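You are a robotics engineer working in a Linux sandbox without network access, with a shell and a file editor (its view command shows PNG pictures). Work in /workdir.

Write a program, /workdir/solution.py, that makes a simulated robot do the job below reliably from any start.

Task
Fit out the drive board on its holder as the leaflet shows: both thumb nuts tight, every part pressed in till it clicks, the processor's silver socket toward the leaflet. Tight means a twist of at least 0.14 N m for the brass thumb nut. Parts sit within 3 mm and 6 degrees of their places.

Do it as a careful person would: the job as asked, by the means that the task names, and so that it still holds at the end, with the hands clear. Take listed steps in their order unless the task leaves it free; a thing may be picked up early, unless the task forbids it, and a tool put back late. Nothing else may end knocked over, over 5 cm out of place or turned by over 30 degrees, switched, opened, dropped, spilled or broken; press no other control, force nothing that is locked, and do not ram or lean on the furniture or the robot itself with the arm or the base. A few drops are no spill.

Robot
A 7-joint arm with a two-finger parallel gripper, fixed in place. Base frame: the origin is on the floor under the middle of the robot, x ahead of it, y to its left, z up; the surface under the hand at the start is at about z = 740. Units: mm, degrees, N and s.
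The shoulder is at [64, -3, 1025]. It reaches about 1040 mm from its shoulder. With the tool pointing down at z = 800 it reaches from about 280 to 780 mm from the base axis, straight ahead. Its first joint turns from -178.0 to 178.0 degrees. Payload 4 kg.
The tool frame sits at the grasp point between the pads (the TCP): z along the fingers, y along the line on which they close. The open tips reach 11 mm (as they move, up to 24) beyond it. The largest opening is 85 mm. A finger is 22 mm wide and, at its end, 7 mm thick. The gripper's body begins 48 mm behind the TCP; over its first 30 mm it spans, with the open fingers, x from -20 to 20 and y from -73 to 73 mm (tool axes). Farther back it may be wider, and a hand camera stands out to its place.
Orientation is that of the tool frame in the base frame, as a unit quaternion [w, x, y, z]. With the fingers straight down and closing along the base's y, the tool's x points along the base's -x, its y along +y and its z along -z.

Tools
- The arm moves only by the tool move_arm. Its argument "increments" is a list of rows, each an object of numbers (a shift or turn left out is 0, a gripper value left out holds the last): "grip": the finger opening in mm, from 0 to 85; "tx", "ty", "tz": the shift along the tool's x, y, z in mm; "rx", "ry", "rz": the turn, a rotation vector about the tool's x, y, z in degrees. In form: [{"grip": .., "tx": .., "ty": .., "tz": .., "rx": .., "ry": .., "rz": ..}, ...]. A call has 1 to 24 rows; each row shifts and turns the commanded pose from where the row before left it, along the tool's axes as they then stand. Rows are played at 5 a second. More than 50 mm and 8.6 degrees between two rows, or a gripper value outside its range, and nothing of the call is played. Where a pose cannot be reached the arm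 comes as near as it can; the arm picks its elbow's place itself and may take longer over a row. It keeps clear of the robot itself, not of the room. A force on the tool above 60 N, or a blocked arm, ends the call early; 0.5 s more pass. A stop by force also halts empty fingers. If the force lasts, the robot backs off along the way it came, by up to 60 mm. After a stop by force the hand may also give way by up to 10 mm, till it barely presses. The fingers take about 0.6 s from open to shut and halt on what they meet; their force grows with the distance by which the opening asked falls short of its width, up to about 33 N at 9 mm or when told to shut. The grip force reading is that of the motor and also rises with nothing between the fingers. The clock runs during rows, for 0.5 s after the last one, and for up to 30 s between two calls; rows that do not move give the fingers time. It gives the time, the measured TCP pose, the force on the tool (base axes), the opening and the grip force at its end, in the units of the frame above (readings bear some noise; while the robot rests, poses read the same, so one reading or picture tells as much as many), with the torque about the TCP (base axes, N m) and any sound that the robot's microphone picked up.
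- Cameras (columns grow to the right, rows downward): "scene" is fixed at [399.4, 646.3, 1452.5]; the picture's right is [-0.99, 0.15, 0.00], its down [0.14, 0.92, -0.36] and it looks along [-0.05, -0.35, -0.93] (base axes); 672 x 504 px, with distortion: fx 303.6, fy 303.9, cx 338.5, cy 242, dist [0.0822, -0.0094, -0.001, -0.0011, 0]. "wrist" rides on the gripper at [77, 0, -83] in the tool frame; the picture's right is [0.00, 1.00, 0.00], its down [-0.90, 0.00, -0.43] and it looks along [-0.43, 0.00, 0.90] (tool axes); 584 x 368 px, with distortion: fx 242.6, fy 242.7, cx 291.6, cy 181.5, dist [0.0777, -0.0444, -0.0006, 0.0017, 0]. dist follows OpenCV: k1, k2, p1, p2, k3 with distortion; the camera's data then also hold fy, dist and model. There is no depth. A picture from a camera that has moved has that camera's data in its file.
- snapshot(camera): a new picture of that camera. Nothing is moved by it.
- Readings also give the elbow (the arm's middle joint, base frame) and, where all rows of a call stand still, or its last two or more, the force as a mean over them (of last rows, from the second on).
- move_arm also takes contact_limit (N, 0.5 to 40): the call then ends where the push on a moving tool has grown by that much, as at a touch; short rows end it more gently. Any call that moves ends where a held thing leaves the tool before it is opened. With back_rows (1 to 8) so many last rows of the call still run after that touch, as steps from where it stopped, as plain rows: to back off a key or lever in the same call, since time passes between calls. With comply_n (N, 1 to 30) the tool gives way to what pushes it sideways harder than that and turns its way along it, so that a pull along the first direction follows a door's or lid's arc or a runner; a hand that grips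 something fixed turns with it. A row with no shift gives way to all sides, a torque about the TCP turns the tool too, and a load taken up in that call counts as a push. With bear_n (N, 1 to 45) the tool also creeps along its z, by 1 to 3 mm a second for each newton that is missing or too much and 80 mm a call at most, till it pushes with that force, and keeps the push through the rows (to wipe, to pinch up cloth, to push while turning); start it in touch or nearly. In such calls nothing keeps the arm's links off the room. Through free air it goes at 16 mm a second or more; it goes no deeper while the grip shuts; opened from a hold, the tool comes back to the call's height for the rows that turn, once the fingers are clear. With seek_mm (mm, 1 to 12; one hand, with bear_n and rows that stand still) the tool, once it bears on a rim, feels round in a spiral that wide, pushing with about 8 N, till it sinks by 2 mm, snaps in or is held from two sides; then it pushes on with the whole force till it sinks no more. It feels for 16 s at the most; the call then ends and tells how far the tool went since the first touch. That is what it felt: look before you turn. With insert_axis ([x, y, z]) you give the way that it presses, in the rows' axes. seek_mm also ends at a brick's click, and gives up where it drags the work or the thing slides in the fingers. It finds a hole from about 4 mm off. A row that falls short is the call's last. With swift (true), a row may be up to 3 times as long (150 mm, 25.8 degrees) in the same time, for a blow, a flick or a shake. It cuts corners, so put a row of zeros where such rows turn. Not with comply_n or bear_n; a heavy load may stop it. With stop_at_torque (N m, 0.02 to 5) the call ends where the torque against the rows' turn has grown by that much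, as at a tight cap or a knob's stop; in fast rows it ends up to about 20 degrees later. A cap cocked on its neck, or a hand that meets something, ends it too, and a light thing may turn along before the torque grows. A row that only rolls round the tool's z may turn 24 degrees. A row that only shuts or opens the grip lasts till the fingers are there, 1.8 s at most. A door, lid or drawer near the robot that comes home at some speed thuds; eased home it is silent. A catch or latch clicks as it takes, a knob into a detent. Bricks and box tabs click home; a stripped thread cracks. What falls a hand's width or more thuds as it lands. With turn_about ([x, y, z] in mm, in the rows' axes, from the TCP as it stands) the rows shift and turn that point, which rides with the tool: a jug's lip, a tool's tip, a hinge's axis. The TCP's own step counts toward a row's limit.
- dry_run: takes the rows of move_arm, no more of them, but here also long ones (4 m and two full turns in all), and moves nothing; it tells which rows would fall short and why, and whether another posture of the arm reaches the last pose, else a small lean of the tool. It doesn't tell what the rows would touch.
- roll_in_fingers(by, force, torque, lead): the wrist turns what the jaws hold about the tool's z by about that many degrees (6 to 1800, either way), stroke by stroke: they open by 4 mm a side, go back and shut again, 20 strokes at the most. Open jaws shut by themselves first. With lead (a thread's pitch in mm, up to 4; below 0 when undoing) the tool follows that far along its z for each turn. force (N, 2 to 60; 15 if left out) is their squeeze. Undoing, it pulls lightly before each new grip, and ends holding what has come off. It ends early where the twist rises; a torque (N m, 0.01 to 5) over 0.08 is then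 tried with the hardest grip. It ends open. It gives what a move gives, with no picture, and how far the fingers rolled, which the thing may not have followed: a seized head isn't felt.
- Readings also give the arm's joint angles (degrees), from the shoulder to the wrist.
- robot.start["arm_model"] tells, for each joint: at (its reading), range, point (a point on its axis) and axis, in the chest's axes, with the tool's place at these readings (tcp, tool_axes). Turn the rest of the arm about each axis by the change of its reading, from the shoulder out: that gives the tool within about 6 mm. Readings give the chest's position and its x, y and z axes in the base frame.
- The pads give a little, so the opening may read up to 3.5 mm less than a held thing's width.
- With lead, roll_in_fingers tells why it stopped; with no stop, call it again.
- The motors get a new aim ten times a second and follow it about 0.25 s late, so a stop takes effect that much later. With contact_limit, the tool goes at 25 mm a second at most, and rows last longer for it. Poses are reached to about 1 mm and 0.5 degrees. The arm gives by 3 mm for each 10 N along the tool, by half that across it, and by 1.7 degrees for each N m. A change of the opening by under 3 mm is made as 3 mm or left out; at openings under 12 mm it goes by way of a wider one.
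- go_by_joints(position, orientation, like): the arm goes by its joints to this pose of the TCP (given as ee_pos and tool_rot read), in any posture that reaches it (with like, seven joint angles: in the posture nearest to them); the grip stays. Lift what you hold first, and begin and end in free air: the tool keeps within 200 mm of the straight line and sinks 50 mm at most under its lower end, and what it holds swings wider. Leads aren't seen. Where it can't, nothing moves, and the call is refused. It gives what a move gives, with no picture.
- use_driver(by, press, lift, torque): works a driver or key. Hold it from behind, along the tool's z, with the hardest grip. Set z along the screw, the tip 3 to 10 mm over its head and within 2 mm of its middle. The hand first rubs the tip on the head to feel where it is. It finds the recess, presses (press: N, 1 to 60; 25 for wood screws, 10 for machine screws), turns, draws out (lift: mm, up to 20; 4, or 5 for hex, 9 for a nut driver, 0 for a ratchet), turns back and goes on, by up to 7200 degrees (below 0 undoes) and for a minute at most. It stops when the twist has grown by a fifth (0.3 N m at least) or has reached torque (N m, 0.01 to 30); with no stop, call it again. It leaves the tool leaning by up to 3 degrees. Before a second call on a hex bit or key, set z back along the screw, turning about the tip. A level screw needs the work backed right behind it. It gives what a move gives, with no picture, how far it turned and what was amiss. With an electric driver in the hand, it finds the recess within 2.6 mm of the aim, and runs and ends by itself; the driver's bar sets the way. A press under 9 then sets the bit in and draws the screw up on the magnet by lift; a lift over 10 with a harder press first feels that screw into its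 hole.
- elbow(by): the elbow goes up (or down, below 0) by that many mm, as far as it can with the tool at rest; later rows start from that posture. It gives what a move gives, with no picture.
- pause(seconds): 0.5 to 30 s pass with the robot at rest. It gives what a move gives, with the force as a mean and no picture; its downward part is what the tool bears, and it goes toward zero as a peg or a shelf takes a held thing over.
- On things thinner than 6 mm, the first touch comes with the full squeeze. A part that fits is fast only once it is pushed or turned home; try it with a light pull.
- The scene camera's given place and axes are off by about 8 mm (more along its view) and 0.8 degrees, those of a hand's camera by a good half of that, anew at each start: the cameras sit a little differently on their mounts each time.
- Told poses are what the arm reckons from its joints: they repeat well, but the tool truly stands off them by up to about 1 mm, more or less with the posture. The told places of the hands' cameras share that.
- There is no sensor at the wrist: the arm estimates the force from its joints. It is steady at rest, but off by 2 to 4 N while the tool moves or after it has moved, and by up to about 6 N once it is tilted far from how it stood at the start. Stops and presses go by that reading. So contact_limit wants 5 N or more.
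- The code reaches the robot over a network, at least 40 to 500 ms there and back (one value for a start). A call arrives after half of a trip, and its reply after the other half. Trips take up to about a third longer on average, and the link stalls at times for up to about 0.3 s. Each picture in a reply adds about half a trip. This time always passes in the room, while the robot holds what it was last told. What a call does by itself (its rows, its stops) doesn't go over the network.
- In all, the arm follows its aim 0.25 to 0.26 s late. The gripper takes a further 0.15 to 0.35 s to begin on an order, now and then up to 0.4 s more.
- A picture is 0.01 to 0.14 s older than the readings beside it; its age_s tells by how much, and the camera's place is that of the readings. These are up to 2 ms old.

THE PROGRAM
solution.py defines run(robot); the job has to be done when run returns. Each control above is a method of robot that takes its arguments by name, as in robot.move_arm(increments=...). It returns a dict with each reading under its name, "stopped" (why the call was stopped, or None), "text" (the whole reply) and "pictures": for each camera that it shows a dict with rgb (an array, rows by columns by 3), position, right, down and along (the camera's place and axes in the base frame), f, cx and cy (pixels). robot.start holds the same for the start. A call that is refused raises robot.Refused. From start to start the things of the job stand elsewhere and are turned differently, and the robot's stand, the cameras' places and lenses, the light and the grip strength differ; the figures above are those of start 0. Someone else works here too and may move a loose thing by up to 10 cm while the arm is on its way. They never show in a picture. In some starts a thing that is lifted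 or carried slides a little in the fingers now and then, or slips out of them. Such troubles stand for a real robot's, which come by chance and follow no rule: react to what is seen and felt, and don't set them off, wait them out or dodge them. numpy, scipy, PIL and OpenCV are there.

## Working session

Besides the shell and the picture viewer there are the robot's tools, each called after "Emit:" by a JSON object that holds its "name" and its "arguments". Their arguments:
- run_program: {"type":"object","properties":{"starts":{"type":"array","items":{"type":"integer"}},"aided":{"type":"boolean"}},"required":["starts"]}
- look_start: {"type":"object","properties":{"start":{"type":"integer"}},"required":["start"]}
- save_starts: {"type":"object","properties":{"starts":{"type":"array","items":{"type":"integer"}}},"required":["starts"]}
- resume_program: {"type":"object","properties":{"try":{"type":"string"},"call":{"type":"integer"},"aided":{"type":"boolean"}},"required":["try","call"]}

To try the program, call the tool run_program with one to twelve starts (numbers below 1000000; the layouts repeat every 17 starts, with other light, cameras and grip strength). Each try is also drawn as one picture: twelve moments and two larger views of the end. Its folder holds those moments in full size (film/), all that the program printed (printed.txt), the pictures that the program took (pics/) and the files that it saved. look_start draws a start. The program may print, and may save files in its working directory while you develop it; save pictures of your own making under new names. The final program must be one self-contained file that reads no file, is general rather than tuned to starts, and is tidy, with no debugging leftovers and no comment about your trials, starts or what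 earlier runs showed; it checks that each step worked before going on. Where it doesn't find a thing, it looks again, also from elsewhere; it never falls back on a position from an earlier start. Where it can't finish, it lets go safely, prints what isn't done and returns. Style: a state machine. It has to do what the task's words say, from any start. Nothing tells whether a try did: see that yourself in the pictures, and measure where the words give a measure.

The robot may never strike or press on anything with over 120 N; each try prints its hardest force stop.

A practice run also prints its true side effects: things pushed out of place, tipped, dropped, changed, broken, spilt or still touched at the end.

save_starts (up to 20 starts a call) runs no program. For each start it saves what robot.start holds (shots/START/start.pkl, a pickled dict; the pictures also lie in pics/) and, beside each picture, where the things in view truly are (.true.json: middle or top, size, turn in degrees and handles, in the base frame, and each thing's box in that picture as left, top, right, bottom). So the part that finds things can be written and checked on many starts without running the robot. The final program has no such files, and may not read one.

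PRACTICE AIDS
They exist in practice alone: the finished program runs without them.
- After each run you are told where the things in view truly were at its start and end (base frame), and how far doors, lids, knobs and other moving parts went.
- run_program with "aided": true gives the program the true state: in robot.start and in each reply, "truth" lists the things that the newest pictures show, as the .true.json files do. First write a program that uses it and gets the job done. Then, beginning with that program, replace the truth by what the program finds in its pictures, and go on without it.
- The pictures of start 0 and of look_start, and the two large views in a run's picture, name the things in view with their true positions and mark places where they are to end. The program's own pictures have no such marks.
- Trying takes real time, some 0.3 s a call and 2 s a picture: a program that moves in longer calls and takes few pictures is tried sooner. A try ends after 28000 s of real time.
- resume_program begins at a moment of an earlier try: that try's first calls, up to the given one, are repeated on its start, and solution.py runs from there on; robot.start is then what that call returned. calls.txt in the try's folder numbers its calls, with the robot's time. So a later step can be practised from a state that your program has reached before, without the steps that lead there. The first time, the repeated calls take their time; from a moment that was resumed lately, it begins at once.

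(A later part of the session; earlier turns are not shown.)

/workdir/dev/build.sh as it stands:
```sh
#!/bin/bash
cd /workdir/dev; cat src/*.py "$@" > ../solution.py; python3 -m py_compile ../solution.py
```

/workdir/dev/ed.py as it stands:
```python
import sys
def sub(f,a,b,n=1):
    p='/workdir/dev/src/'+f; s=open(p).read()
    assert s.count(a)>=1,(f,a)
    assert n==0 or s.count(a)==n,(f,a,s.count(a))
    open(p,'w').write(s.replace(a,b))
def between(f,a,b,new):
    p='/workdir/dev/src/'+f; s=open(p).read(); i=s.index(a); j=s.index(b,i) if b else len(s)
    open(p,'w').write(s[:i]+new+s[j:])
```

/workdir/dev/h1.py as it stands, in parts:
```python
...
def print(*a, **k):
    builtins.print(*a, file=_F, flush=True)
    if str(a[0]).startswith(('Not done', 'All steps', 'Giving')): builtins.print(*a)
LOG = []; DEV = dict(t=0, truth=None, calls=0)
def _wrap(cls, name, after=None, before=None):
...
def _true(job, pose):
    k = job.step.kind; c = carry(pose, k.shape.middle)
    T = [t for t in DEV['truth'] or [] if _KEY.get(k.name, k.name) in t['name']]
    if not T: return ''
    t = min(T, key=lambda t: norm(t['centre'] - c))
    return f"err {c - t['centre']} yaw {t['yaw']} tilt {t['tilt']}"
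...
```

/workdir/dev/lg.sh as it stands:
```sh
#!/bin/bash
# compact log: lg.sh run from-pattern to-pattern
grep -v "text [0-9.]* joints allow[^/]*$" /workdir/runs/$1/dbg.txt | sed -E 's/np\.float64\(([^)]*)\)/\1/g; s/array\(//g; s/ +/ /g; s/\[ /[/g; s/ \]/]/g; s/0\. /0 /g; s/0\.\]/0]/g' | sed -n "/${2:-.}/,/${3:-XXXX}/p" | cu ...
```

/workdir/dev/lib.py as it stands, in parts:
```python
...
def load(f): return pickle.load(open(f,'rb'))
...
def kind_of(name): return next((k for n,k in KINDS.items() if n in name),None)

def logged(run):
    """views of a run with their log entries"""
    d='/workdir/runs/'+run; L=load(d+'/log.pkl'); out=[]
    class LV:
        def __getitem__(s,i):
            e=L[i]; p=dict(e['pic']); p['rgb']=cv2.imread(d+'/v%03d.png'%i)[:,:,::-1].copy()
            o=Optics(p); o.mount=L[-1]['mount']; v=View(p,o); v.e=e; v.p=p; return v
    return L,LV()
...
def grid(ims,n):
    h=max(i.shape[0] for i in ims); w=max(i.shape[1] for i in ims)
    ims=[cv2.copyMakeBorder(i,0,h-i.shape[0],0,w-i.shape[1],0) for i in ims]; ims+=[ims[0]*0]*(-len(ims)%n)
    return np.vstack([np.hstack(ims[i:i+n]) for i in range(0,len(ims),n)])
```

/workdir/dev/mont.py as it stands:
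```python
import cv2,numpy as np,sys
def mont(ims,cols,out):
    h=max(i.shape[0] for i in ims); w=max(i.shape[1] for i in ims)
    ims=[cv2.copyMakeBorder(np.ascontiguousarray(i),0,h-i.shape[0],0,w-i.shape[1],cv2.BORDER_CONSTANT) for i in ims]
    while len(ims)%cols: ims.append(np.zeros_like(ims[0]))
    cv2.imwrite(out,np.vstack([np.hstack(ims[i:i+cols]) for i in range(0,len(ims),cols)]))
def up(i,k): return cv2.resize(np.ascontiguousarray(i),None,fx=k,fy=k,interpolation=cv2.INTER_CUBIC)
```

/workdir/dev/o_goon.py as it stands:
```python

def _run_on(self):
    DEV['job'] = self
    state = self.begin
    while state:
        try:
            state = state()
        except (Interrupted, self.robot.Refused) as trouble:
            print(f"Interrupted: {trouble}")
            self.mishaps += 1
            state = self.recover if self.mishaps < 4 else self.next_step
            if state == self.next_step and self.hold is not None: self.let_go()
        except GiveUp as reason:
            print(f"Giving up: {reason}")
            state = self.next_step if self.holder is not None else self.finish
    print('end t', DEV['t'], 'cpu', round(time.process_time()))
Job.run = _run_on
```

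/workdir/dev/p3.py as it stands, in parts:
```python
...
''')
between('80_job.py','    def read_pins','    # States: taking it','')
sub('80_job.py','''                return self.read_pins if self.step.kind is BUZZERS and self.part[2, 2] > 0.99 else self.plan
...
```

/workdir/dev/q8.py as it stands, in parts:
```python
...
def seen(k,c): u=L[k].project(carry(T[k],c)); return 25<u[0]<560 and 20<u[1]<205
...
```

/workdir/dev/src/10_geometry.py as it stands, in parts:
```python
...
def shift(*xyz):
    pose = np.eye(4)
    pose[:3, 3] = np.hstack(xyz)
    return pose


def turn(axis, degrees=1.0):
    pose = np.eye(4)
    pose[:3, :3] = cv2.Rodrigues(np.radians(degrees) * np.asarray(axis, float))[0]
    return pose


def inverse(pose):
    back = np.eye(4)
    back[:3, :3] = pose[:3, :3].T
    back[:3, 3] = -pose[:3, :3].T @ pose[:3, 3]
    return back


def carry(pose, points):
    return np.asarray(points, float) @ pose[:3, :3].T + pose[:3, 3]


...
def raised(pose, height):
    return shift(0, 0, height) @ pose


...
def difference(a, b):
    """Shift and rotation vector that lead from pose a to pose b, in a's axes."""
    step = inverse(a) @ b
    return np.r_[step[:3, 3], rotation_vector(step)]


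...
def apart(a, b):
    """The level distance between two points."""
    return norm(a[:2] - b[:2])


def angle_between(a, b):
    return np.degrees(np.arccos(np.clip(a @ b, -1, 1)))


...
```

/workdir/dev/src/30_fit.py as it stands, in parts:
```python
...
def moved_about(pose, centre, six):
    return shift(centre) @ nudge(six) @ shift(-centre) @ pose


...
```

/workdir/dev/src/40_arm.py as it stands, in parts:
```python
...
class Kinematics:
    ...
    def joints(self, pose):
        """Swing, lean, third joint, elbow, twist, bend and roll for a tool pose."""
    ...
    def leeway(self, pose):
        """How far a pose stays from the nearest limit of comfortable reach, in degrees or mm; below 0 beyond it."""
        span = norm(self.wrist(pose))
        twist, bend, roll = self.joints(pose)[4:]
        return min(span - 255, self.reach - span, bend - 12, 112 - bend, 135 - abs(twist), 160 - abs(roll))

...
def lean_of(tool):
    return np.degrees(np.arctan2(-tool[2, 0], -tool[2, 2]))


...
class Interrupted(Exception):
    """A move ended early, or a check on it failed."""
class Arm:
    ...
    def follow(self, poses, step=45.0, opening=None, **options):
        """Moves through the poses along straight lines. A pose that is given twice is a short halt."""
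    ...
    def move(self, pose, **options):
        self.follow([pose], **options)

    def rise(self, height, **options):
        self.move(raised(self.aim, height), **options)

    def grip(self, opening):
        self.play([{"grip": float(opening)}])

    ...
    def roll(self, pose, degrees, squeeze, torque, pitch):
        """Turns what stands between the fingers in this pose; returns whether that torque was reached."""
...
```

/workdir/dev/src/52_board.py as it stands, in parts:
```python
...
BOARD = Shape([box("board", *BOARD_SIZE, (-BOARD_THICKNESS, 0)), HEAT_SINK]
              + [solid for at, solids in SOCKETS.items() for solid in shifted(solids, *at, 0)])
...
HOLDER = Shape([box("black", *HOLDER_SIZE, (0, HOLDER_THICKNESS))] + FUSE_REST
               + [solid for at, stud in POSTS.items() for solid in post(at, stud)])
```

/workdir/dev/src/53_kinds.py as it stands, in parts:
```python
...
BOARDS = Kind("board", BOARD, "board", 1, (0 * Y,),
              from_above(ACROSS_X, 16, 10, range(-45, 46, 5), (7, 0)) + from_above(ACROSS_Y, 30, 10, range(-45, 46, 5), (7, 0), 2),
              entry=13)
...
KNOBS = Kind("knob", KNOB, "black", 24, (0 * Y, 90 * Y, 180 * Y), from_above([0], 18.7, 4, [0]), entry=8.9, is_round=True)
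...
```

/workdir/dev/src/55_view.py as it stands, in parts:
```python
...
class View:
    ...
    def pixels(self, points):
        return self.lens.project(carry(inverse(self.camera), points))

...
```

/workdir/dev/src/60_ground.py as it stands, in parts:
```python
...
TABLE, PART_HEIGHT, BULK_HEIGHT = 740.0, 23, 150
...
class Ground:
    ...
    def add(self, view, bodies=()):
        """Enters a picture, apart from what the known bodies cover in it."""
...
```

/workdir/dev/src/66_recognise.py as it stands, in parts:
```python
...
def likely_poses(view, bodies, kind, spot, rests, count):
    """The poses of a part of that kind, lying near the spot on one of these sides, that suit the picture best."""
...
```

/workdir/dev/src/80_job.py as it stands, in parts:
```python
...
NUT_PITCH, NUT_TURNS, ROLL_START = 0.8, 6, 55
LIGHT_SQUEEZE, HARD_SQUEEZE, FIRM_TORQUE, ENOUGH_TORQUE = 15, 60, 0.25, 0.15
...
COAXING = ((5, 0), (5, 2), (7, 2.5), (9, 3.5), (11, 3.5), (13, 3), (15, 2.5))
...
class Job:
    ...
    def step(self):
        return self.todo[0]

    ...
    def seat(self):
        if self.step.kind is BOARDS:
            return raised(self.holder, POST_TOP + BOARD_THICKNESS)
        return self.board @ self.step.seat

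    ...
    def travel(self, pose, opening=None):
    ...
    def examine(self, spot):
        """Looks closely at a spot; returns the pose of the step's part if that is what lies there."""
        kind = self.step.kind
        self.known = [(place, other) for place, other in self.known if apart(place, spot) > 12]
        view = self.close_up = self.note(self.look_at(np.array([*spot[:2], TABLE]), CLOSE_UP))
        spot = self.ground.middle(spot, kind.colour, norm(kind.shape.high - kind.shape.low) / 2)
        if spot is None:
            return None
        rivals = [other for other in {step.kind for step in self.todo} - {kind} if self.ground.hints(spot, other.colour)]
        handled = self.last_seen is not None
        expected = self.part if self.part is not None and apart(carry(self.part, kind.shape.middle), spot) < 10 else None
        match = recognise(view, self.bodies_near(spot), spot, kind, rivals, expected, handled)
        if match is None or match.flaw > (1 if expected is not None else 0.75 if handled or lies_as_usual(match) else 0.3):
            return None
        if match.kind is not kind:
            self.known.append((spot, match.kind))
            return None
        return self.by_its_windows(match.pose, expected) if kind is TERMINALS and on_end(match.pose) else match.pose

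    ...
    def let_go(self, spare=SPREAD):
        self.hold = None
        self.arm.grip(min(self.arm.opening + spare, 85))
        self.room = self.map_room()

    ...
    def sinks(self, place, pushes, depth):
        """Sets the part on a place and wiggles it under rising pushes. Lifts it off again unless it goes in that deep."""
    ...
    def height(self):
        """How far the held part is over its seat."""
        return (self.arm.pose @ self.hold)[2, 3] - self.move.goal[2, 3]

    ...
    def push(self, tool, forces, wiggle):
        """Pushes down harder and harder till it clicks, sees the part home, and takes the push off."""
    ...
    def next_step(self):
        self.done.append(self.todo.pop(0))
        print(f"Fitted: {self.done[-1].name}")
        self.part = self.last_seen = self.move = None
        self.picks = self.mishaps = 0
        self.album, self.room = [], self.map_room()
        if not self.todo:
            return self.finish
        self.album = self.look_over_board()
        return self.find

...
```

```bash
cd /workdir/dev; cat > e1.py <<'E'
from ed import *
sub('80_job.py', '''        self.picks = self.mishaps = 0
        self.album, self.room''', '''        self.picks, self.mishaps, self.clicks = 0, 0, self.arm.clicks
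        self.album, self.room''')
E
python3 e1.py
cat >> h1.py <<'E'
_sm = stray_match
def stray_match(views, earlier, kind, board, solids):
    t0 = time.process_time(); m = _sm(views, earlier, kind, board, solids)
    print(f"   v{len(LOG)-3} stray", m and (round(m.flaw, 2), carry(inverse(board) @ m.pose, kind.shape.middle), 'tilt', round(angle_between(m.pose[:3, 2], Z)), _true(DEV['job'], m.pose)), '%.0fs' % (time.process_time() - t0))
    return m
_wrap(Planner, 'retrieval', lambda p, m, pose: print('   retrieval', m and (round(m.cost), m.grasp.width, 'lean', round(lean_of(pose @ m.grasp.tool)), 'side', round((pose @ m.grasp.tool)[2, 1], 2))))
_wrap(Job, 'retrieve', lambda job, r: print('   retrieved'))
_wrap(Job, 'take', lambda job, r, *a: sys._getframe(2).f_code.co_name == 'retrieve' and print('   took', job.arm.opening))
E
cat > o_drop.py <<'E'

_align = Job.align
def _dropping(job):
    n = len(job.done); rng = DEV.setdefault('rng', np.random.default_rng(int(abs(job.holder[0, 3] * 1000))))
    if DEV.setdefault('dropped', {}).get(n, 0) >= DEV.get('drops', 1): return _align(job)
    DEV['dropped'][n] = DEV['dropped'].get(n, 0) + 1
    tool = job.move.goal @ inverse(job.hold)
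    if job.step.kind is BOARDS:
        pose = shift(rng.uniform(-60, 30), rng.uniform(-30, 90), 36) @ moved_about(tool, tool[:3, 3], np.r_[0, 0, 0, 0, 0, rng.uniform(-30, 30)])
    else:
        at = carry(job.board, (rng.uniform(-75, 75), rng.uniform(-52, 52), rng.uniform(42, 62)))
        pose = moved_about(shift(at - job.seat[:3, 3]) @ tool, at, np.r_[0, 0, 0, 0, 0, rng.uniform(-30, 30)])
    if job.arm.kinematics.leeway(pose) < 0: pose = raised(tool, 45)
    job.travel(pose)
    job.arm.grip(job.arm.opening + 12)
    print('DROP', job.step.name)
    job.arm.rise(15)
    raise Interrupted('dropped on purpose')
Job.align = _dropping
E
cat > o_fastnut.py <<'E'

def _fast(job):
    tool = job.move.goal @ job.move.grasp.tool
    tool = tool @ turn(Z, job.arm.kinematics.joints(tool)[6] - ROLL_START)
    job.arm.roll(raised(tool, NUT_PITCH * 6 - 1), 360, LIGHT_SQUEEZE, FIRM_TORQUE, NUT_PITCH)
    return job.next_step
Job.tighten = _fast
E
cat > o_knob.py <<'E'

STEPS = tuple(STEPS[i] for i in (0, 12))
def _ky(job):
    r = job.robot.snapshot(camera='wrist')
    return [(t['yaw'], t['centre'][2]) for t in r['truth'] if 'knob' in t['name']]
def _kins(job):
    kind, goal = job.step.kind, job.move.goal
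    if kind is not KNOBS: return _ins(job)
    job.travel(raised(goal @ inverse(job.hold), kind.entry + 10))
    sign = -1 if job.arm.last_joint > 0 else 1
    good = None
    for angle in sign * np.arange(0, 181, 15):
        job.move = job.move._replace(goal=goal @ turn(Z, angle))
        r = job.sinks(job.move.goal, COAXING[:4], 3.2)
        print('KNOB', angle, r, round(job.height(), 1), _ky(job), job.clicked)
        if r:
            good = angle
            job.arm.follow([job.arm.pose, raised(job.arm.pose, 9)])
    job.move = job.move._replace(goal=goal @ turn(Z, good))
    print('KNOB again', job.sinks(job.move.goal, COAXING[:4], 3.2))
    job.push(job.move.goal @ inverse(job.hold), (13, 16, 19, 22), 1.5)
    base = job.arm.aim; print('KNOB pushed', _ky(job), job.clicked)
    for a in list(range(0, 61, 15)) + list(range(45, -61, -15)) + list(range(-45, 1, 15)):
        job.arm.move(base @ turn(Z, sign * a))
        print('TWIST', a, round(difference(base, job.arm.pose)[5]), _ky(job), DEV['reply']['torque'])
    job.let_go(6)
    return job.next_step
_ins = Job.insert
Job.insert = _kins
E
./build.sh h1.py o_goon.py o_knob.py
```

```text
(no output)
```

Emit:
{"name": "run_program", "arguments": {"starts": [54,56,60], "aided": true}}

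```text
start 54: the program ran to its end; ended at 254 s after 143 calls; force stops 0; side effects: none; picture: runs/043_start54/film.png
truly, at the start (base frame, mm): green drive board middle [738.0, 369.0, 754.0], turned 51.0 degrees; brass thumb nut middle [829.0, -62.0, 747.0], turned 134.0 degrees; brass thumb nut middle [510.0, 157.0, 747.0], turned -115.0 degrees; blue processor module middle [505.0, 22.0, 747.0], turned -99.0 degrees; red motor driver middle [760.0, -39.0, 747.0], turned 106.0 degrees; purple motor driver middle [755.0, 228.0, 747.0], turned 111.0 degrees; white motor driver middle [577.0, -73.0, 747.0], turned 154.0 degrees; orange relay middle [651.0, -112.0, 748.0], turned -95.0 degrees; round buzzer middle [540.0, 108.0, 749.0], turned 31.0 degrees; yellow fuse middle [771.0, 133.0, 742.0], turned 108.0 degrees; green terminal block middle [604.0, -159.0, 746.0], turned 103.0 degrees; green terminal block middle [519.0, -124.0, 746.0], turned 54.0 degrees; grey speed knob middle [465.0, -54.0, 748.0], turned 88.0 degrees
truly, at the end (base frame, mm): green drive board middle [669.0, 95.0, 772.0], turned -90.0 degrees; brass thumb nut middle [829.0, -62.0, 747.0], turned 134.0 degrees; brass thumb nut middle [510.0, 157.0, 747.0], turned -115.0 degrees; blue processor module middle [505.0, 22.0, 747.0], turned -99.0 degrees; red motor driver middle [760.0, -39.0, 747.0], turned 106.0 degrees; purple motor driver middle [755.0, 228.0, 747.0], turned 111.0 degrees; white motor driver middle [577.0, -73.0, 747.0], turned 154.0 degrees; orange relay middle [651.0, -112.0, 748.0], turned -95.0 degrees; round buzzer middle [591.0, 98.0, 748.0], turned -107.0 degrees; yellow fuse middle [771.0, 133.0, 742.0], turned 108.0 degrees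; green terminal block middle [604.0, -159.0, 746.0], turned 103.0 degrees; green terminal block middle [519.0, -124.0, 746.0], turned 54.0 degrees; grey speed knob middle [465.0, -54.0, 748.0], turned 88.0 degrees
truly, parts that move: flat brown box lid flap turns from 90 (shut) to 0 (open) degrees: 0 at the start, 0 to 0 on the way, 0 at the end; flat brown box right lid wing turns from 90 (shut) to 0 (open) degrees: 0 at the start, 0 to 0 on the way, 0 at the end; flat brown box lid turns from 90 (shut) to 0 (open) degrees: 0 at the start, 0 to 0 on the way, 0 at the end
All steps are done.

start 56: the program ran to its end; ended at 268 s after 142 calls; force stops 0; side effects: none; picture: runs/043_start56/film.png
truly, at the start (base frame, mm): green drive board middle [752.0, 486.0, 754.0], turned 30.0 degrees; brass thumb nut middle [462.0, 184.0, 747.0], turned 46.0 degrees; brass thumb nut middle [550.0, 116.0, 747.0], turned -68.0 degrees; blue processor module middle [475.0, 128.0, 747.0], turned -20.0 degrees; red motor driver middle [720.0, 248.0, 747.0], turned 178.0 degrees; purple motor driver middle [646.0, 11.0, 747.0], turned 152.0 degrees; white motor driver middle [514.0, 379.0, 747.0], turned 166.0 degrees; orange relay middle [519.0, 243.0, 748.0], turned 46.0 degrees; round buzzer middle [524.0, 66.0, 749.0], turned 73.0 degrees; yellow fuse middle [744.0, -34.0, 742.0], turned -166.0 degrees; green terminal block middle [745.0, 111.0, 746.0], turned 100.0 degrees; green terminal block middle [595.0, 66.0, 746.0], turned 34.0 degrees; grey speed knob middle [684.0, 74.0, 748.0], turned -32.0 degrees; small gripper middle [565.0, -105.0, 801.0], turned -90.0 degrees; wooden gripper stand middle [565.0, -105.0, 786.0], turned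 -90.0 degrees; wrist servo middle [554.0, -195.0, 772.0], turned -90.0 degrees
truly, at the end (base frame, mm): green drive board middle [619.0, 246.0, 772.0], turned -90.0 degrees; brass thumb nut middle [462.0, 184.0, 747.0], turned 46.0 degrees; brass thumb nut middle [550.0, 116.0, 747.0], turned -68.0 degrees; blue processor module middle [475.0, 128.0, 747.0], turned -20.0 degrees; red motor driver middle [720.0, 248.0, 747.0], turned 178.0 degrees; purple motor driver middle [646.0, 11.0, 747.0], turned 152.0 degrees; white motor driver middle [514.0, 379.0, 747.0], turned 166.0 degrees; orange relay middle [519.0, 243.0, 748.0], turned 46.0 degrees; round buzzer middle [500.0, 166.0, 749.0], turned -17.0 degrees; yellow fuse middle [744.0, -34.0, 742.0], turned -166.0 degrees; green terminal block middle [745.0, 111.0, 746.0], turned 100.0 degrees; green terminal block middle [595.0, 66.0, 746.0], turned 34.0 degrees; grey speed knob middle [684.0, 74.0, 748.0], turned -32.0 degrees
All steps are done.

start 60: the program ran to its end; ended at 261 s after 148 calls; force stops 0; side effects: none; picture: runs/043_start60/film.png
truly, at the start (base frame, mm): green drive board middle [555.0, 431.0, 754.0], turned 162.0 degrees; brass thumb nut middle [439.0, 23.0, 747.0], turned -42.0 degrees; brass thumb nut middle [748.0, 203.0, 747.0], turned -116.0 degrees; blue processor module middle [592.0, 23.0, 747.0], turned -96.0 degrees; red motor driver middle [494.0, -12.0, 747.0], turned 96.0 degrees; purple motor driver middle [727.0, -79.0, 747.0], turned 63.0 degrees; white motor driver middle [500.0, 177.0, 747.0], turned 145.0 degrees; orange relay middle [439.0, 252.0, 748.0], turned -156.0 degrees; round buzzer middle [692.0, 41.0, 749.0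], turned 11.0 degrees; yellow fuse middle [635.0, -50.0, 742.0], turned 175.0 degrees; green terminal block middle [770.0, 66.0, 746.0], turned -25.0 degrees; green terminal block middle [507.0, 59.0, 746.0], turned -169.0 degrees; grey speed knob middle [774.0, 362.0, 748.0], turned -151.0 degrees; small gripper middle [565.0, -155.0, 801.0], turned -90.0 degrees; wooden gripper stand middle [565.0, -155.0, 786.0], turned -90.0 degrees; wrist servo middle [554.0, -245.0, 772.0], turned -90.0 degrees
truly, at the end (base frame, mm): green drive board middle [619.0, 194.0, 772.0], turned -90.0 degrees; brass thumb nut middle [439.0, 23.0, 747.0], turned -42.0 degrees; brass thumb nut middle [748.0, 203.0, 747.0], turned -116.0 degrees; blue processor module middle [592.0, 23.0, 747.0], turned -96.0 degrees; red motor driver middle [494.0, -12.0, 747.0], turned 96.0 degrees; purple motor driver middle [727.0, -79.0, 747.0], turned 63.0 degrees; white motor driver middle [500.0, 177.0, 747.0], turned 145.0 degrees; orange relay middle [439.0, 252.0, 748.0], turned -156.0 degrees; round buzzer middle [525.0, 137.0, 749.0], turned 85.0 degrees; yellow fuse middle [635.0, -50.0, 742.0], turned 175.0 degrees; green terminal block middle [770.0, 66.0, 746.0], turned -25.0 degrees; green terminal block middle [507.0, 59.0, 746.0], turned -169.0 degrees; grey speed knob middle [774.0, 362.0, 748.0], turned -151.0 degrees
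truly, parts that move: flat brown box lid flap turns from 90 (shut) to 0 (open) degrees: 0 at the start, 0 to 0 on the way, 0 at the end
All steps are done.
```

```bash
cd /workdir/dev; W=150 ./lg.sh 043_start54 "Fitted: board" | grep -v "^ insert" | head -22; cat > fl.py <<'E'
# flaws of true and false matches from logs
from lib import *
import re
rows=[]
for d in sorted(glob.glob('/workdir/runs/03[7-9]_*')+glob.glob('/workdir/runs/04*_*')):
    if not os.path.exists(d+'/log.pkl'): continue
    L=load(d+'/log.pkl')
    for line in open(d+'/dbg.txt'):
        m=re.match(r"\s+v(\d+) want (.*) at \[\s*([-\d.]+)\s+([-\d.]+)\s*\]: \('([^']*)', (?:np.float64\()?([\d.]+)",line)
        if not m: continue
        i,want,x,y,got,f=m.groups(); T=L[int(i)]['truth']
        if not T: continue
        t=min(T,key=lambda t:np.hypot(t['centre'][0]-float(x),t['centre'][1]-float(y)))
        near=np.hypot(t['centre'][0]-float(x),t['centre'][1]-float(y))<14
        k=kind_of(t['name']) if near else None
        rows.append((got,k is not None and k.name==got,float(f),t['name'] if near else '-',d[14:],i))
for k in sorted({r[0] for r in rows}):
    a=sorted(r[2] for r in rows if r[0]==k and r[1]); b=sorted((r[2],r[3][:14]) for r in rows if r[0]==k and not r[1])
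    print(k,len(a),'true med %.2f'%np.median(a),a[-5:],'| false',b[:5])
E
python3 fl.py
```

```text
Fitted: board
 v28 want knob at [540.49 110.26]: ('knob', 0.23, 'up', [0., 0., 1.])) 0 1.3s
[158] plan knob: FIT c-2 w18.7 lean -0>-0 from [540.39 110.03] to [627.39 55.85]
 v29 refit ([0.38, 0.04, 0 , 0 , 0 , 0]), 'err [75.77 164.07 0.01] yaw 88.0 tilt 0') flaw 0.24
 v30 slide -1.4 tilt 4
 gripped 16.8 18 [-1.62 -0 -0.13 0 0 0]
 v31 slide -1.6 tilt -22
Interrupted: the knob has slid in the fingers
[172 v32] recover knob
 v32 want knob at [540.31 110.04]: ('knob', 0.23, 'up', [0., 0., 1.])) 0 1.1s
[182] plan knob: FIT c-2 w18.7 lean -0>-0 from [540.69 109.74] to [627.39 55.85]
 v33 refit ([0.29, 0.26, 0 , 0 , 0 , 0]), 'err [75.99 164.01 0.01] yaw 88.0 tilt 0') flaw 0.28
 v34 slide -1.4 tilt 5
 gripped 16.8 26 [-1.59 -0 -0.22 0 0 0]
 v35 slide -1.7 tilt -22
Interrupted: the knob has slid in the fingers
[199 v36] recover knob
 v36 want knob at [539.3 109.63]: ('knob', 0.23, 'up', [0., 0., 1.])) 0 1.0s
[208] plan knob: FIT c-2 w18.7 lean -0>-0 from [539.67 109.42] to [627.39 55.85]
 v37 refit ([-0.02, 0.27, 0 , 0 , 0 , 0]), 'err [74.65 163.69 0.01] yaw 88.0 tilt 0') flaw 0.26
 v38 slide -1.0 tilt 3
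 gripped 16.8 15 [-0.99 0 0.19 -0 -0.23 0]
buzzer 53 true med 0.04 [0.09, 0.12, 0.13, 0.98, 1.05] | false [(0.27, 'grey speed kno'), (0.34, 'grey speed kno'), (0.35, 'grey speed kno'), (0.35, 'grey speed kno'), (0.74, 'red motor driv')]
fuse 33 true med 0.17 [0.23, 0.25, 0.25, 0.26, 0.34] | false []
knob 47 true med 0.06 [0.09, 0.09, 0.09, 0.1, 0.13] | false [(0.18, 'round buzzer'), (0.18, 'round buzzer'), (0.18, 'round buzzer'), (0.18, 'round buzzer'), (0.2, 'round buzzer')]
processor 22 true med 0.40 [0.55, 0.56, 0.56, 0.63, 0.64] | false []
purple driver 37 true med 0.35 [0.47, 0.47, 0.49, 0.49, 0.5] | false []
red driver 41 true med 0.32 [0.4, 0.4, 0.41, 0.42, 0.43] | false []
relay 37 true med 0.18 [0.26, 0.26, 0.27, 0.28, 0.29] | false [(1.07, 'red stop butto'), (1.14, 'red stop butto'), (1.57, '-'), (1.6, 'small gripper'), (1.62, '-')]
terminal block 109 true med 0.13 [0.32, 0.34, 0.35, 0.35, 0.35] | false [(1.53, '-'), (1.59, '-'), (1.61, '-'), (1.61, '-'), (1.61, '-')]
thumb nut 47 true med 0.11 [0.3, 0.37, 0.37, 0.38, 0.4] | false [(0.36, 'yellow fuse'), (0.68, 'red motor driv')]
white driver 45 true med 0.47 [0.98, 0.98, 1.04, 1.08, 1.09] | false [(1.46, '-'), (1.53, '-'), (1.67, '-'), (1.67, '-'), (1.68, '-')]
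```

```bash
cd /workdir/dev; cat >> fl.py <<'E'
bad=[r for r in rows if r[1] and r[2]>0.7]
print(bad)
ims=[]
for r in bad:
    L,V=logged(r[4]); v=V[int(r[5])]; t=[t for t in v.e['truth'] if t['name']==r[3]][0]
    u=v.pixels(np.array(t['centre'])).round().astype(int); im=cv2.copyMakeBorder(v.p['rgb'][:,:,::-1],70,70,70,70,0)[u[1]:u[1]+140,u[0]:u[0]+140]
    ims.append(lab(cv2.resize(im,None,fx=2.2,fy=2.2,interpolation=cv2.INTER_CUBIC),f"{r[4][:3]}_{r[4][9:]} v{r[5]} {r[2]} tilt{t['tilt']} z{t['centre'][2]:.0f}"))
cv2.imwrite('/tmp/a.png',grid(ims,5))
E
python3 fl.py | tail -1
```

```text
[('white driver', True, 0.8, 'white motor driver', '037_start2', '72'), ('white driver', True, 0.84, 'white motor driver', '037_start2', '75'), ('white driver', True, 1.09, 'white camera', '037_start2', '82'), ('white driver', True, 0.89, 'white motor driver', '037_start2', '105'), ('white driver', True, 1.04, 'white camera', '037_start2', '111'), ('white driver', True, 0.81, 'white motor driver', '037_start2', '130'), ('white driver', True, 1.08, 'white camera', '037_start2', '136'), ('white driver', True, 0.98, 'white camera', '039_start64', '78'), ('white driver', True, 0.98, 'white camera', '039_start64', '107'), ('buzzer', True, 0.98, 'round buzzer', '042_start54', '91'), ('buzzer', True, 1.05, 'round buzzer', '042_start54', '107')]
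```

View /tmp/a.png

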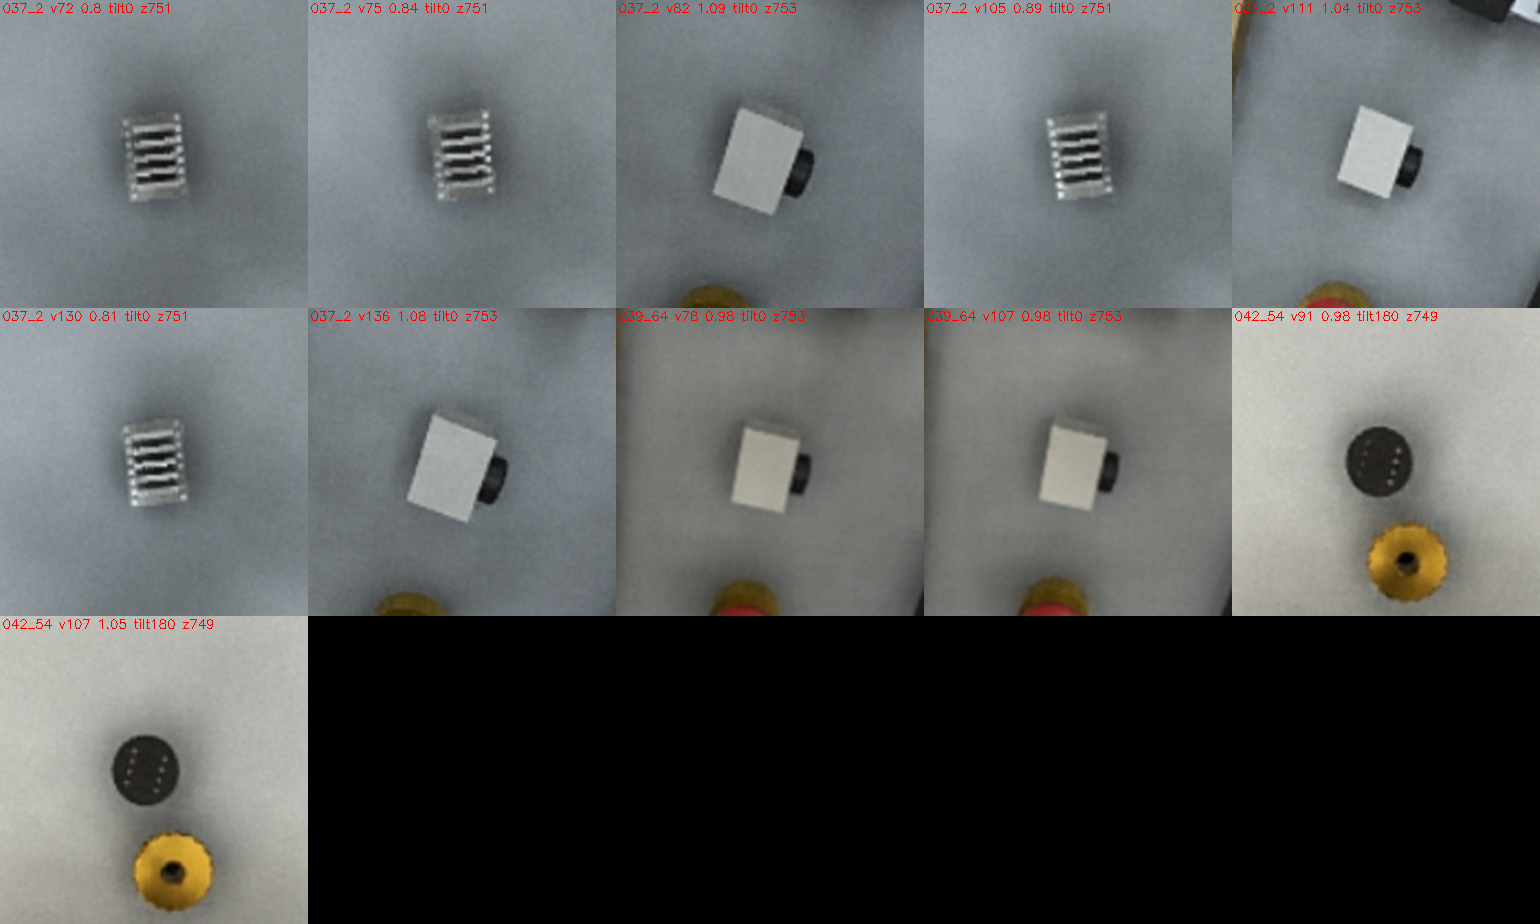

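```bash
cd /workdir/dev; cat > e1.py <<'E'
from ed import *
sub('80_job.py', '{step.kind for step in self.todo} - {kind}', '{step.kind for step in STEPS[1:]} - {kind}')
E
python3 e1.py
cat > o_pick.py <<'E'

def _only(*indices):
    old = Job.__init__
    def new(job, robot):
        old(job, robot); job.todo = [STEPS[i] for i in indices]
    Job.__init__ = new
E
sed -i 's/^STEPS = tuple(STEPS\[i\] for i in (0, 12))/_only(0, 12)/' o_knob.py; ./build.sh h1.py o_goon.py o_pick.py o_knob.py
cat > mk_rec.py <<'E'
# recompute logged recognitions, keep the best match per sample
from lib import *
import re
ALL={s.kind.name:s.kind for s in STEPS}
out=[]
for d in sorted(glob.glob('/workdir/runs/03[79]_*')+glob.glob('/workdir/runs/04[23]_*')):
    if not os.path.exists(d+'/log.pkl'): continue
    L,V=logged(d[14:]); seen=set()
    for line in open(d+'/dbg.txt'):
        m=re.match(r"\s+v(\d+) want (.*) at \[\s*([-\d.]+)\s+([-\d.]+)\s*\]: \('([^']*)', (?:np.float64\()?([\d.]+)",line)
        if not m: continue
        i,want,x,y,got,f=m.groups(); e=L[int(i)]; T=e['truth']
        key=(want,round(float(x)/8),round(float(y)/8))
        if not T or key in seen: continue
        seen.add(key)
        spot=np.array([float(x),float(y),TABLE]); kind=ALL[want]
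        t=min(T,key=lambda t:apart(np.array(t['centre']),spot)); name=t['name'] if apart(np.array(t['centre']),spot)<14 else '-'
        true=kind_of(name) is kind and 'camera' not in name and 'button' not in name
        bodies=[(s,p) for s,p in ((HOLDER,e['holder']),(BOARD,e['board'])) if p is not None and apart(p[:3,3],spot)<190]
        v=V[int(i)]
        entries=likely_poses(v,bodies,kind,spot,kind.rests[:2],3)+likely_poses(v,bodies,kind,spot,kind.rests[2:],1)
        out.append(dict(run=d[14:],i=int(i),want=want,spot=spot,name=name,true=true,t=t,poses=[p for _,p in entries]))
    pickle.dump(out,open('rec.pkl','wb')); print(d,len(out),flush=True)
E
OMP_NUM_THREADS=1 nohup python3 mk_rec.py > mk_rec.log 2>&1 &
```

```text
(no output)
```

Emit:
{"name": "run_program", "arguments": {"starts": [54,56,60], "aided": true}}

```text
start 54: the program ran to its end; ended at 429 s after 269 calls; force stops 0; side effects: none; picture: runs/044_start54/film.png
truly, at the start (base frame, mm): green drive board middle [738.0, 369.0, 754.0], turned 51.0 degrees; brass thumb nut middle [829.0, -62.0, 747.0], turned 134.0 degrees; brass thumb nut middle [510.0, 157.0, 747.0], turned -115.0 degrees; blue processor module middle [505.0, 22.0, 747.0], turned -99.0 degrees; red motor driver middle [760.0, -39.0, 747.0], turned 106.0 degrees; purple motor driver middle [755.0, 228.0, 747.0], turned 111.0 degrees; white motor driver middle [577.0, -73.0, 747.0], turned 154.0 degrees; orange relay middle [651.0, -112.0, 748.0], turned -95.0 degrees; round buzzer middle [540.0, 108.0, 749.0], turned 31.0 degrees; yellow fuse middle [771.0, 133.0, 742.0], turned 108.0 degrees; green terminal block middle [604.0, -159.0, 746.0], turned 103.0 degrees; green terminal block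 middle [519.0, -124.0, 746.0], turned 54.0 degrees; grey speed knob middle [465.0, -54.0, 748.0], turned 88.0 degrees
truly, at the end (base frame, mm): green drive board middle [669.0, 96.0, 772.0], turned -90.0 degrees; brass thumb nut middle [829.0, -62.0, 747.0], turned 134.0 degrees; brass thumb nut middle [510.0, 157.0, 747.0], turned -115.0 degrees; blue processor module middle [505.0, 22.0, 747.0], turned -99.0 degrees; red motor driver middle [760.0, -39.0, 747.0], turned 106.0 degrees; purple motor driver middle [755.0, 228.0, 747.0], turned 111.0 degrees; white motor driver middle [577.0, -73.0, 747.0], turned 154.0 degrees; orange relay middle [651.0, -112.0, 748.0], turned -95.0 degrees; round buzzer middle [540.0, 108.0, 749.0], turned 31.0 degrees; yellow fuse middle [771.0, 133.0, 742.0], turned 108.0 degrees; green terminal block middle [604.0, -159.0, 746.0], turned 103.0 degrees; green terminal block middle [519.0, -124.0, 746.0], turned 54.0 degrees; grey speed knob middle [627.0, 54.0, 775.0], turned 56.0 degrees
truly, parts that move: flat brown box lid flap turns from 90 (shut) to 0 (open) degrees: 0 at the start, 0 to 0 on the way, 0 at the end; flat brown box right lid wing turns from 90 (shut) to 0 (open) degrees: 0 at the start, 0 to 0 on the way, 0 at the end; flat brown box lid turns from 90 (shut) to 0 (open) degrees: 0 at the start, 0 to 0 on the way, 0 at the end
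All steps are done.

start 56: the program ran to its end; ended at 466 s after 258 calls; force stops 0; side effects: none; picture: runs/044_start56/film.png
truly, at the start (base frame, mm): green drive board middle [752.0, 486.0, 754.0], turned 30.0 degrees; brass thumb nut middle [462.0, 184.0, 747.0], turned 46.0 degrees; brass thumb nut middle [550.0, 116.0, 747.0], turned -68.0 degrees; blue processor module middle [475.0, 128.0, 747.0], turned -20.0 degrees; red motor driver middle [720.0, 248.0, 747.0], turned 178.0 degrees; purple motor driver middle [646.0, 11.0, 747.0], turned 152.0 degrees; white motor driver middle [514.0, 379.0, 747.0], turned 166.0 degrees; orange relay middle [519.0, 243.0, 748.0], turned 46.0 degrees; round buzzer middle [524.0, 66.0, 749.0], turned 73.0 degrees; yellow fuse middle [744.0, -34.0, 742.0], turned -166.0 degrees; green terminal block middle [745.0, 111.0, 746.0], turned 100.0 degrees; green terminal block middle [595.0, 66.0, 746.0], turned 34.0 degrees; grey speed knob middle [684.0, 74.0, 748.0], turned -32.0 degrees; small gripper middle [565.0, -105.0, 801.0], turned -90.0 degrees; wooden gripper stand middle [565.0, -105.0, 786.0], turned -90.0 degrees; wrist servo middle [554.0, -195.0, 772.0], turned -90.0 degrees
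truly, at the end (base frame, mm): green drive board middle [620.0, 246.0, 772.0], turned -90.0 degrees; brass thumb nut middle [462.0, 184.0, 747.0], turned 46.0 degrees; brass thumb nut middle [550.0, 116.0, 747.0], turned -68.0 degrees; blue processor module middle [475.0, 128.0, 747.0], turned -20.0 degrees; red motor driver middle [720.0, 248.0, 747.0], turned 178.0 degrees; purple motor driver middle [646.0, 11.0, 747.0], turned 152.0 degrees; white motor driver middle [514.0, 379.0, 747.0], turned 166.0 degrees; orange relay middle [519.0, 243.0, 748.0], turned 46.0 degrees; round buzzer middle [524.0, 66.0, 749.0], turned 73.0 degrees; yellow fuse middle [744.0, -34.0, 742.0], turned -166.0 degrees; green terminal block middle [745.0, 111.0, 746.0], turned 100.0 degrees; green terminal block middle [595.0, 66.0, 746.0], turned 34.0 degrees; grey speed knob middle [578.0, 203.0, 775.0], turned -106.0 degrees
All steps are done.

start 60: the program ran to its end; ended at 422 s after 274 calls; force stops 0; side effects: none; picture: runs/044_start60/film.png
truly, at the start (base frame, mm): green drive board middle [555.0, 431.0, 754.0], turned 162.0 degrees; brass thumb nut middle [439.0, 23.0, 747.0], turned -42.0 degrees; brass thumb nut middle [748.0, 203.0, 747.0], turned -116.0 degrees; blue processor module middle [592.0, 23.0, 747.0], turned -96.0 degrees; red motor driver middle [494.0, -12.0, 747.0], turned 96.0 degrees; purple motor driver middle [727.0, -79.0, 747.0], turned 63.0 degrees; white motor driver middle [500.0, 177.0, 747.0], turned 145.0 degrees; orange relay middle [439.0, 252.0, 748.0], turned -156.0 degrees; round buzzer middle [692.0, 41.0, 749.0], turned 11.0 degrees; yellow fuse middle [635.0, -50.0, 742.0], turned 175.0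 degrees; green terminal block middle [770.0, 66.0, 746.0], turned -25.0 degrees; green terminal block middle [507.0, 59.0, 746.0], turned -169.0 degrees; grey speed knob middle [774.0, 362.0, 748.0], turned -151.0 degrees; small gripper middle [565.0, -155.0, 801.0], turned -90.0 degrees; wooden gripper stand middle [565.0, -155.0, 786.0], turned -90.0 degrees; wrist servo middle [554.0, -245.0, 772.0], turned -90.0 degrees
truly, at the end (base frame, mm): green drive board middle [620.0, 196.0, 772.0], turned -90.0 degrees; brass thumb nut middle [439.0, 23.0, 747.0], turned -42.0 degrees; brass thumb nut middle [748.0, 203.0, 747.0], turned -116.0 degrees; blue processor module middle [592.0, 23.0, 747.0], turned -96.0 degrees; red motor driver middle [494.0, -12.0, 747.0], turned 96.0 degrees; purple motor driver middle [727.0, -79.0, 747.0], turned 63.0 degrees; white motor driver middle [500.0, 177.0, 747.0], turned 145.0 degrees; orange relay middle [439.0, 252.0, 748.0], turned -156.0 degrees; round buzzer middle [692.0, 41.0, 749.0], turned 11.0 degrees; yellow fuse middle [635.0, -50.0, 742.0], turned 175.0 degrees; green terminal block middle [770.0, 66.0, 746.0], turned -25.0 degrees; green terminal block middle [507.0, 59.0, 746.0], turned -169.0 degrees; grey speed knob middle [578.0, 153.0, 775.0], turned -77.0 degrees
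truly, parts that move: flat brown box lid flap turns from 90 (shut) to 0 (open) degrees: 0 at the start, 0 to 0 on the way, 0 at the end
All steps are done.
```

```bash
cd /workdir/runs; for s in 54 56 60; do grep "^KNOB" 044_start$s/dbg.txt | sed 's/KNOB //; s/np.float64//g' | tr '\n' '|' | sed 's/[][(),]//g; s/False/F/g; s/True/T/g; s/\.0 / /g'; echo; grep "^TWIST" 044_start$s/dbg.txt | sed 's/TWIST //; s/[][(),]//g; s/\.0 / /g' | awk '{printf "%s:%s:%s  ", $1,$3,$NF}'; echo; echo; done
```

```text
0 F 13 -122 788 F|-15 F 13 -139 789 F|-30 F 12.6 -154 789 F|-45 F 11.6 -170 788 F|-60 T 2.6 176 779 F|-75 T 4.3 161 780 F|-90 T 4.5 146 781 F|-105 T 4.2 131 780 F|-120 T 4.1 116 780 F|-135 T 5.4 101 782 F|-150 T 4.4 86 781 F|-165 T 3.4 71 780 F|-180 T 3.7 56 780 F|again T|pushed 56 775 T|
0:56:0.07  15:57:-0.14  30:57:-0.09  45:57:-0.08  60:57:-0.17  45:55:0.38  30:55:0.34  15:55:0.19  0:55:0.21  -15:55:0.09  -30:55:0.17  -45:55:0.13  -60:55:0.15  -45:57:-0.25  -30:57:-0.01  -15:57:-0.25  0:57:-0.15  

0 F 12 13 788 F|-15 T 4.1 -2 780 F|-30 T 5.2 -17 781 F|-45 T 4.2 -32 780 F|-60 T 4.7 -47 781 F|-75 T 4.7 -62 780 F|-90 T 4.5 -77 780 F|-105 T 5.1 -92 781 F|-120 T 5.6 -107 782 F|-135 F 12.7 -122 788 F|-150 F 12.5 -137 788 F|-165 F 12 -152 788 F|-180 F 12 -167 788 F|again T|pushed -107 775 T|
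0:-107:0.08  15:-105:-0.43  30:-105:-0.22  45:-105:-0.27  60:-105:-0.34  45:-108:0.29  30:-108:0.42  15:-108:0.21  0:-108:0.18  -15:-108:0.28  -30:-108:0.17  -45:-108:0.26  -60:-108:0.18  -45:-105:-0.36  -30:-106:-0.39  -15:-106:-0.41  0:-105:-0.25  

0 T 4.7 103 781 F|-15 T 4.5 88 780 F|-30 T 2.8 73 779 F|-45 T 3.5 58 780 F|-60 T 3.8 43 780 F|-75 T 5.4 28 781 F|-90 T 4.4 12 780 F|-105 T 3.8 -2 780 F|-120 T 3.9 -17 780 F|-135 T 4 -32 780 F|-150 T 4.7 -47 781 F|-165 T 4.4 -62 780 F|-180 T 5 -77 781 F|again T|pushed -77 775 T|
0:-77:0.07  15:-76:-0.45  30:-76:-0.36  45:-76:-0.27  60:-76:-0.35  45:-78:0.08  30:-79:0.2  15:-79:0.11  0:-78:0.09  -15:-79:0.21  -30:-78:0.22  -45:-78:0.32  -60:-78:0.31  -45:-76:-0.23  -30:-76:-0.34  -15:-76:-0.35  0:-76:-0.16  
```

```bash
cd /workdir/dev; for s in 54 56; do W=110 ./lg.sh 044_start$s "plan knob" "KNOB -75" | cut -c1-100; done
```

```text
[166] plan knob: FIT c-2 w18.7 lean -0>-0 from [464.82 -51.96] to [627.12 55.95]
 v30 refit ([-0.19, -0.01, 0 , 0 , 0 , 0]), 'err [-0.14 2.22 0.01] yaw 88.0 tilt 0') flaw 0.05
 v31 slide -0.4 tilt 1
 gripped 18.9 26 [-0.23 -0 -0.12 0 0.48 -0]
 v32 slide -0.1 tilt 1
 v32 align share 0.71 [-0.05 0.01 -0.04 0 0.03 0] 18.9 err [-0.49 2.62 -0.32] yaw -122.0 tilt 0
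 insert 5 0 at [0.2 -0.1 7.9] F [0.3 -1.8 3.] w 18.9
 insert 5 2 at [0.1 -0.1 7.8] F [-0.1 0.5 3.9] w 18.9
 insert 7 2.5 at [0 -0.3 7.7] F [-1.1 0.5 6.] w 18.9
 insert 9 3.5 at [-0.1 -0.3 7.5] F [1.1 -0.2 5.9] w 18.9
KNOB 0 False 13.0 [(-122.0, 788.0)] False
 insert 5 0 at [-0 0 7.7] F [0.6 0.1 2.8] w 18.9
 insert 5 2 at [-0.6 -0.1 7.6] F [-1.6 -0.6 2.1] w 18.9
 insert 7 2.5 at [-0.6 0.1 7.5] F [0 -1.7 4.4] w 18.9
 insert 9 3.5 at [-0.8 -0.4 7.5] F [0.1 -0.8 4.9] w 18.9
KNOB -15 False 13.0 [(-139.0, 789.0)] False
 insert 5 0 at [-0.6 0.1 7.8] F [1.1 -1.1 3.2] w 18.9
 insert 5 2 at [-1. -0.1 7.7] F [-0.1 -2.1 2.9] w 18.9
 insert 7 2.5 at [-0.8 -0.2 7.5] F [-0.7 -1.9 4.2] w 18.9
 insert 9 3.5 at [-1. -0.2 7.3] F [-1.3 -1.9 7.4] w 18.9
KNOB -30 False 12.6 [(-154.0, 789.0)] False
 insert 5 0 at [-0.3 0.7 7.1] F [1.2 -1.7 3.] w 18.9
 insert 5 2 at [-0.8 0.5 6.8] F [-1.3 -2.1 3.] w 18.9
 insert 7 2.5 at [-0.9 0.4 6.9] F [-0.2 -1.7 4.4] w 18.9
 insert 9 3.5 at [-1. 0.4 6.8] F [-0.4 -1.9 6.5] w 18.9
KNOB -45 False 11.6 [(-170.0, 788.0)] False
 insert 5 0 at [-0.1 0.4 6.9] F [-0.6 -1.2 1.4] w 18.9
 insert 5 2 at [-0.5 0.3 6.5] F [-0.1 -0.9 4.4] w 18.9
 insert 7 2.5 at [-0.8 0.8 6.5] F [0.2 -0.5 4.8] w 18.9
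 insert 9 3.5 at [-1.3 -0.3 2.6] F [1.4 -1. 2.] w 18.9
KNOB -60 True 2.6 [(176.0, 779.0)] False
 insert 5 0 at [-0.3 0.5 6.5] F [2.9 -0.2 -1.1] w 18.9
 insert 5 2 at [-0.6 0.2 4.3] F [0.9 -0.4 -0.8] w 18.9
KNOB -75 True 4.3 [(161.0, 780.0)] False
[184] plan knob: FIT c-2 w18.7 lean -0>-0 from [682.6 73.53] to [576.46 203.74]
 v30 refit ([-0.03, 0.18, 0 , 0 , 0 , 0]), 'err [-1.42 -0.28 0.01] yaw -32.0 tilt 0') flaw 0.04
 v31 slide -0.4 tilt 0
 gripped 18.8 41 [-0.13 -0 -0.48 0 -0.11 0]
 v32 slide -0.1 tilt 0
 v32 align share 0.81 [-0.03 -0.29 0.55 0.01 0.04 0.01] 18.8 err [-1.53 -0.69 -0] yaw 13.0 tilt 1
 insert 5 0 at [-0.3 -0.2 7.5] F [-1.2 -2.6 6.5] w 18.8
 insert 5 2 at [-1. -0.4 7.3] F [-1.6 -4.5 2.9] w 18.8
 insert 7 2.5 at [-1. -0.7 7.2] F [0 -1.2 5.2] w 18.8
 insert 9 3.5 at [-1.2 -1. 7.1] F [0.5 -1.4 6.8] w 18.8
KNOB 0 False 12.0 [(13.0, 788.0)] False
 insert 5 0 at [-0.7 -0.6 7.5] F [0 -1.3 2.9] w 18.8
 insert 5 2 at [-1.4 -0.6 7.1] F [-0.7 -4.9 5.2] w 18.8
 insert 7 2.5 at [-1.4 -1.5 4.1] F [-0.4 -3.2 1.3] w 18.8
KNOB -15 True 4.1 [(-2.0, 780.0)] False
 insert 5 0 at [-0.5 -0.3 5.2] F [-1.4 -0.7 0.4] w 18.8
KNOB -30 True 5.2 [(-17.0, 781.0)] False
 insert 5 0 at [-0.5 -1.1 5.8] F [1.6 -1.9 2.1] w 18.8
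 insert 5 2 at [-0.6 -1.2 4.2] F [1.6 -4.1 4.5] w 18.8
KNOB -45 True 4.2 [(-32.0, 780.0)] False
 insert 5 0 at [-0.4 -0.4 6.5] F [1.8 -2. 0.7] w 18.8
 insert 5 2 at [-0.3 -1.1 4.7] F [1. -0.9 -1.3] w 18.8
KNOB -60 True 4.7 [(-47.0, 781.0)] False
 insert 5 0 at [-0.4 -0.7 6.4] F [2. -0.3 1.1] w 18.8
 insert 5 2 at [-0.4 -0.9 4.7] F [0.9 -0.6 -0.2] w 18.8
KNOB -75 True 4.7 [(-62.0, 780.0)] False
```

```bash
cd /workdir/runs; for d in 037_* 039_* 042_*; do sed -n '/plan knob/,$p' $d/dbg.txt | awk -v d=$d '/align share/{y=$(NF-2)} /insert 5 0/{n++} /insert/{m++} END{if(y!="")print d, "yaw0",y,"placings",n,"pushes",m}'; done; cat /workdir/dev/mk_rec.log | tail -1
```

```text
037_start2 yaw0 -109.0 placings 10 pushes 30
037_start7 yaw0 109.0 placings 2 pushes 3
039_start51 yaw0 13.0 placings 4 pushes 24
039_start52 yaw0 107.0 placings 1 pushes 2
039_start55 yaw0 -79.0 placings 1 pushes 2
039_start56 yaw0 12.0 placings 12 pushes 72
039_start57 yaw0 -105.0 placings 1 pushes 3
039_start59 yaw0 -82.0 placings 1 pushes 2
039_start60 yaw0 -104.0 placings 11 pushes 62
039_start61 yaw0 95.0 placings 1 pushes 2
039_start62 yaw0 -103.0 placings 1 pushes 3
039_start64 yaw0 -68.0 placings 1 pushes 4
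039_start65 yaw0 -53.0 placings 1 pushes 6
042_start51 yaw0 14.0 placings 4 pushes 14
042_start53 yaw0 -81.0 placings 1 pushes 2
042_start54 yaw0 -123.0 placings 3 pushes 11
042_start56 yaw0 13.0 placings 4 pushes 14
042_start58 yaw0 110.0 placings 1 pushes 4
042_start60 yaw0 149.0 placings 3 pushes 10
042_start63 yaw0 55.0 placings 2 pushes 5
/workdir/runs/039_start56 197
```

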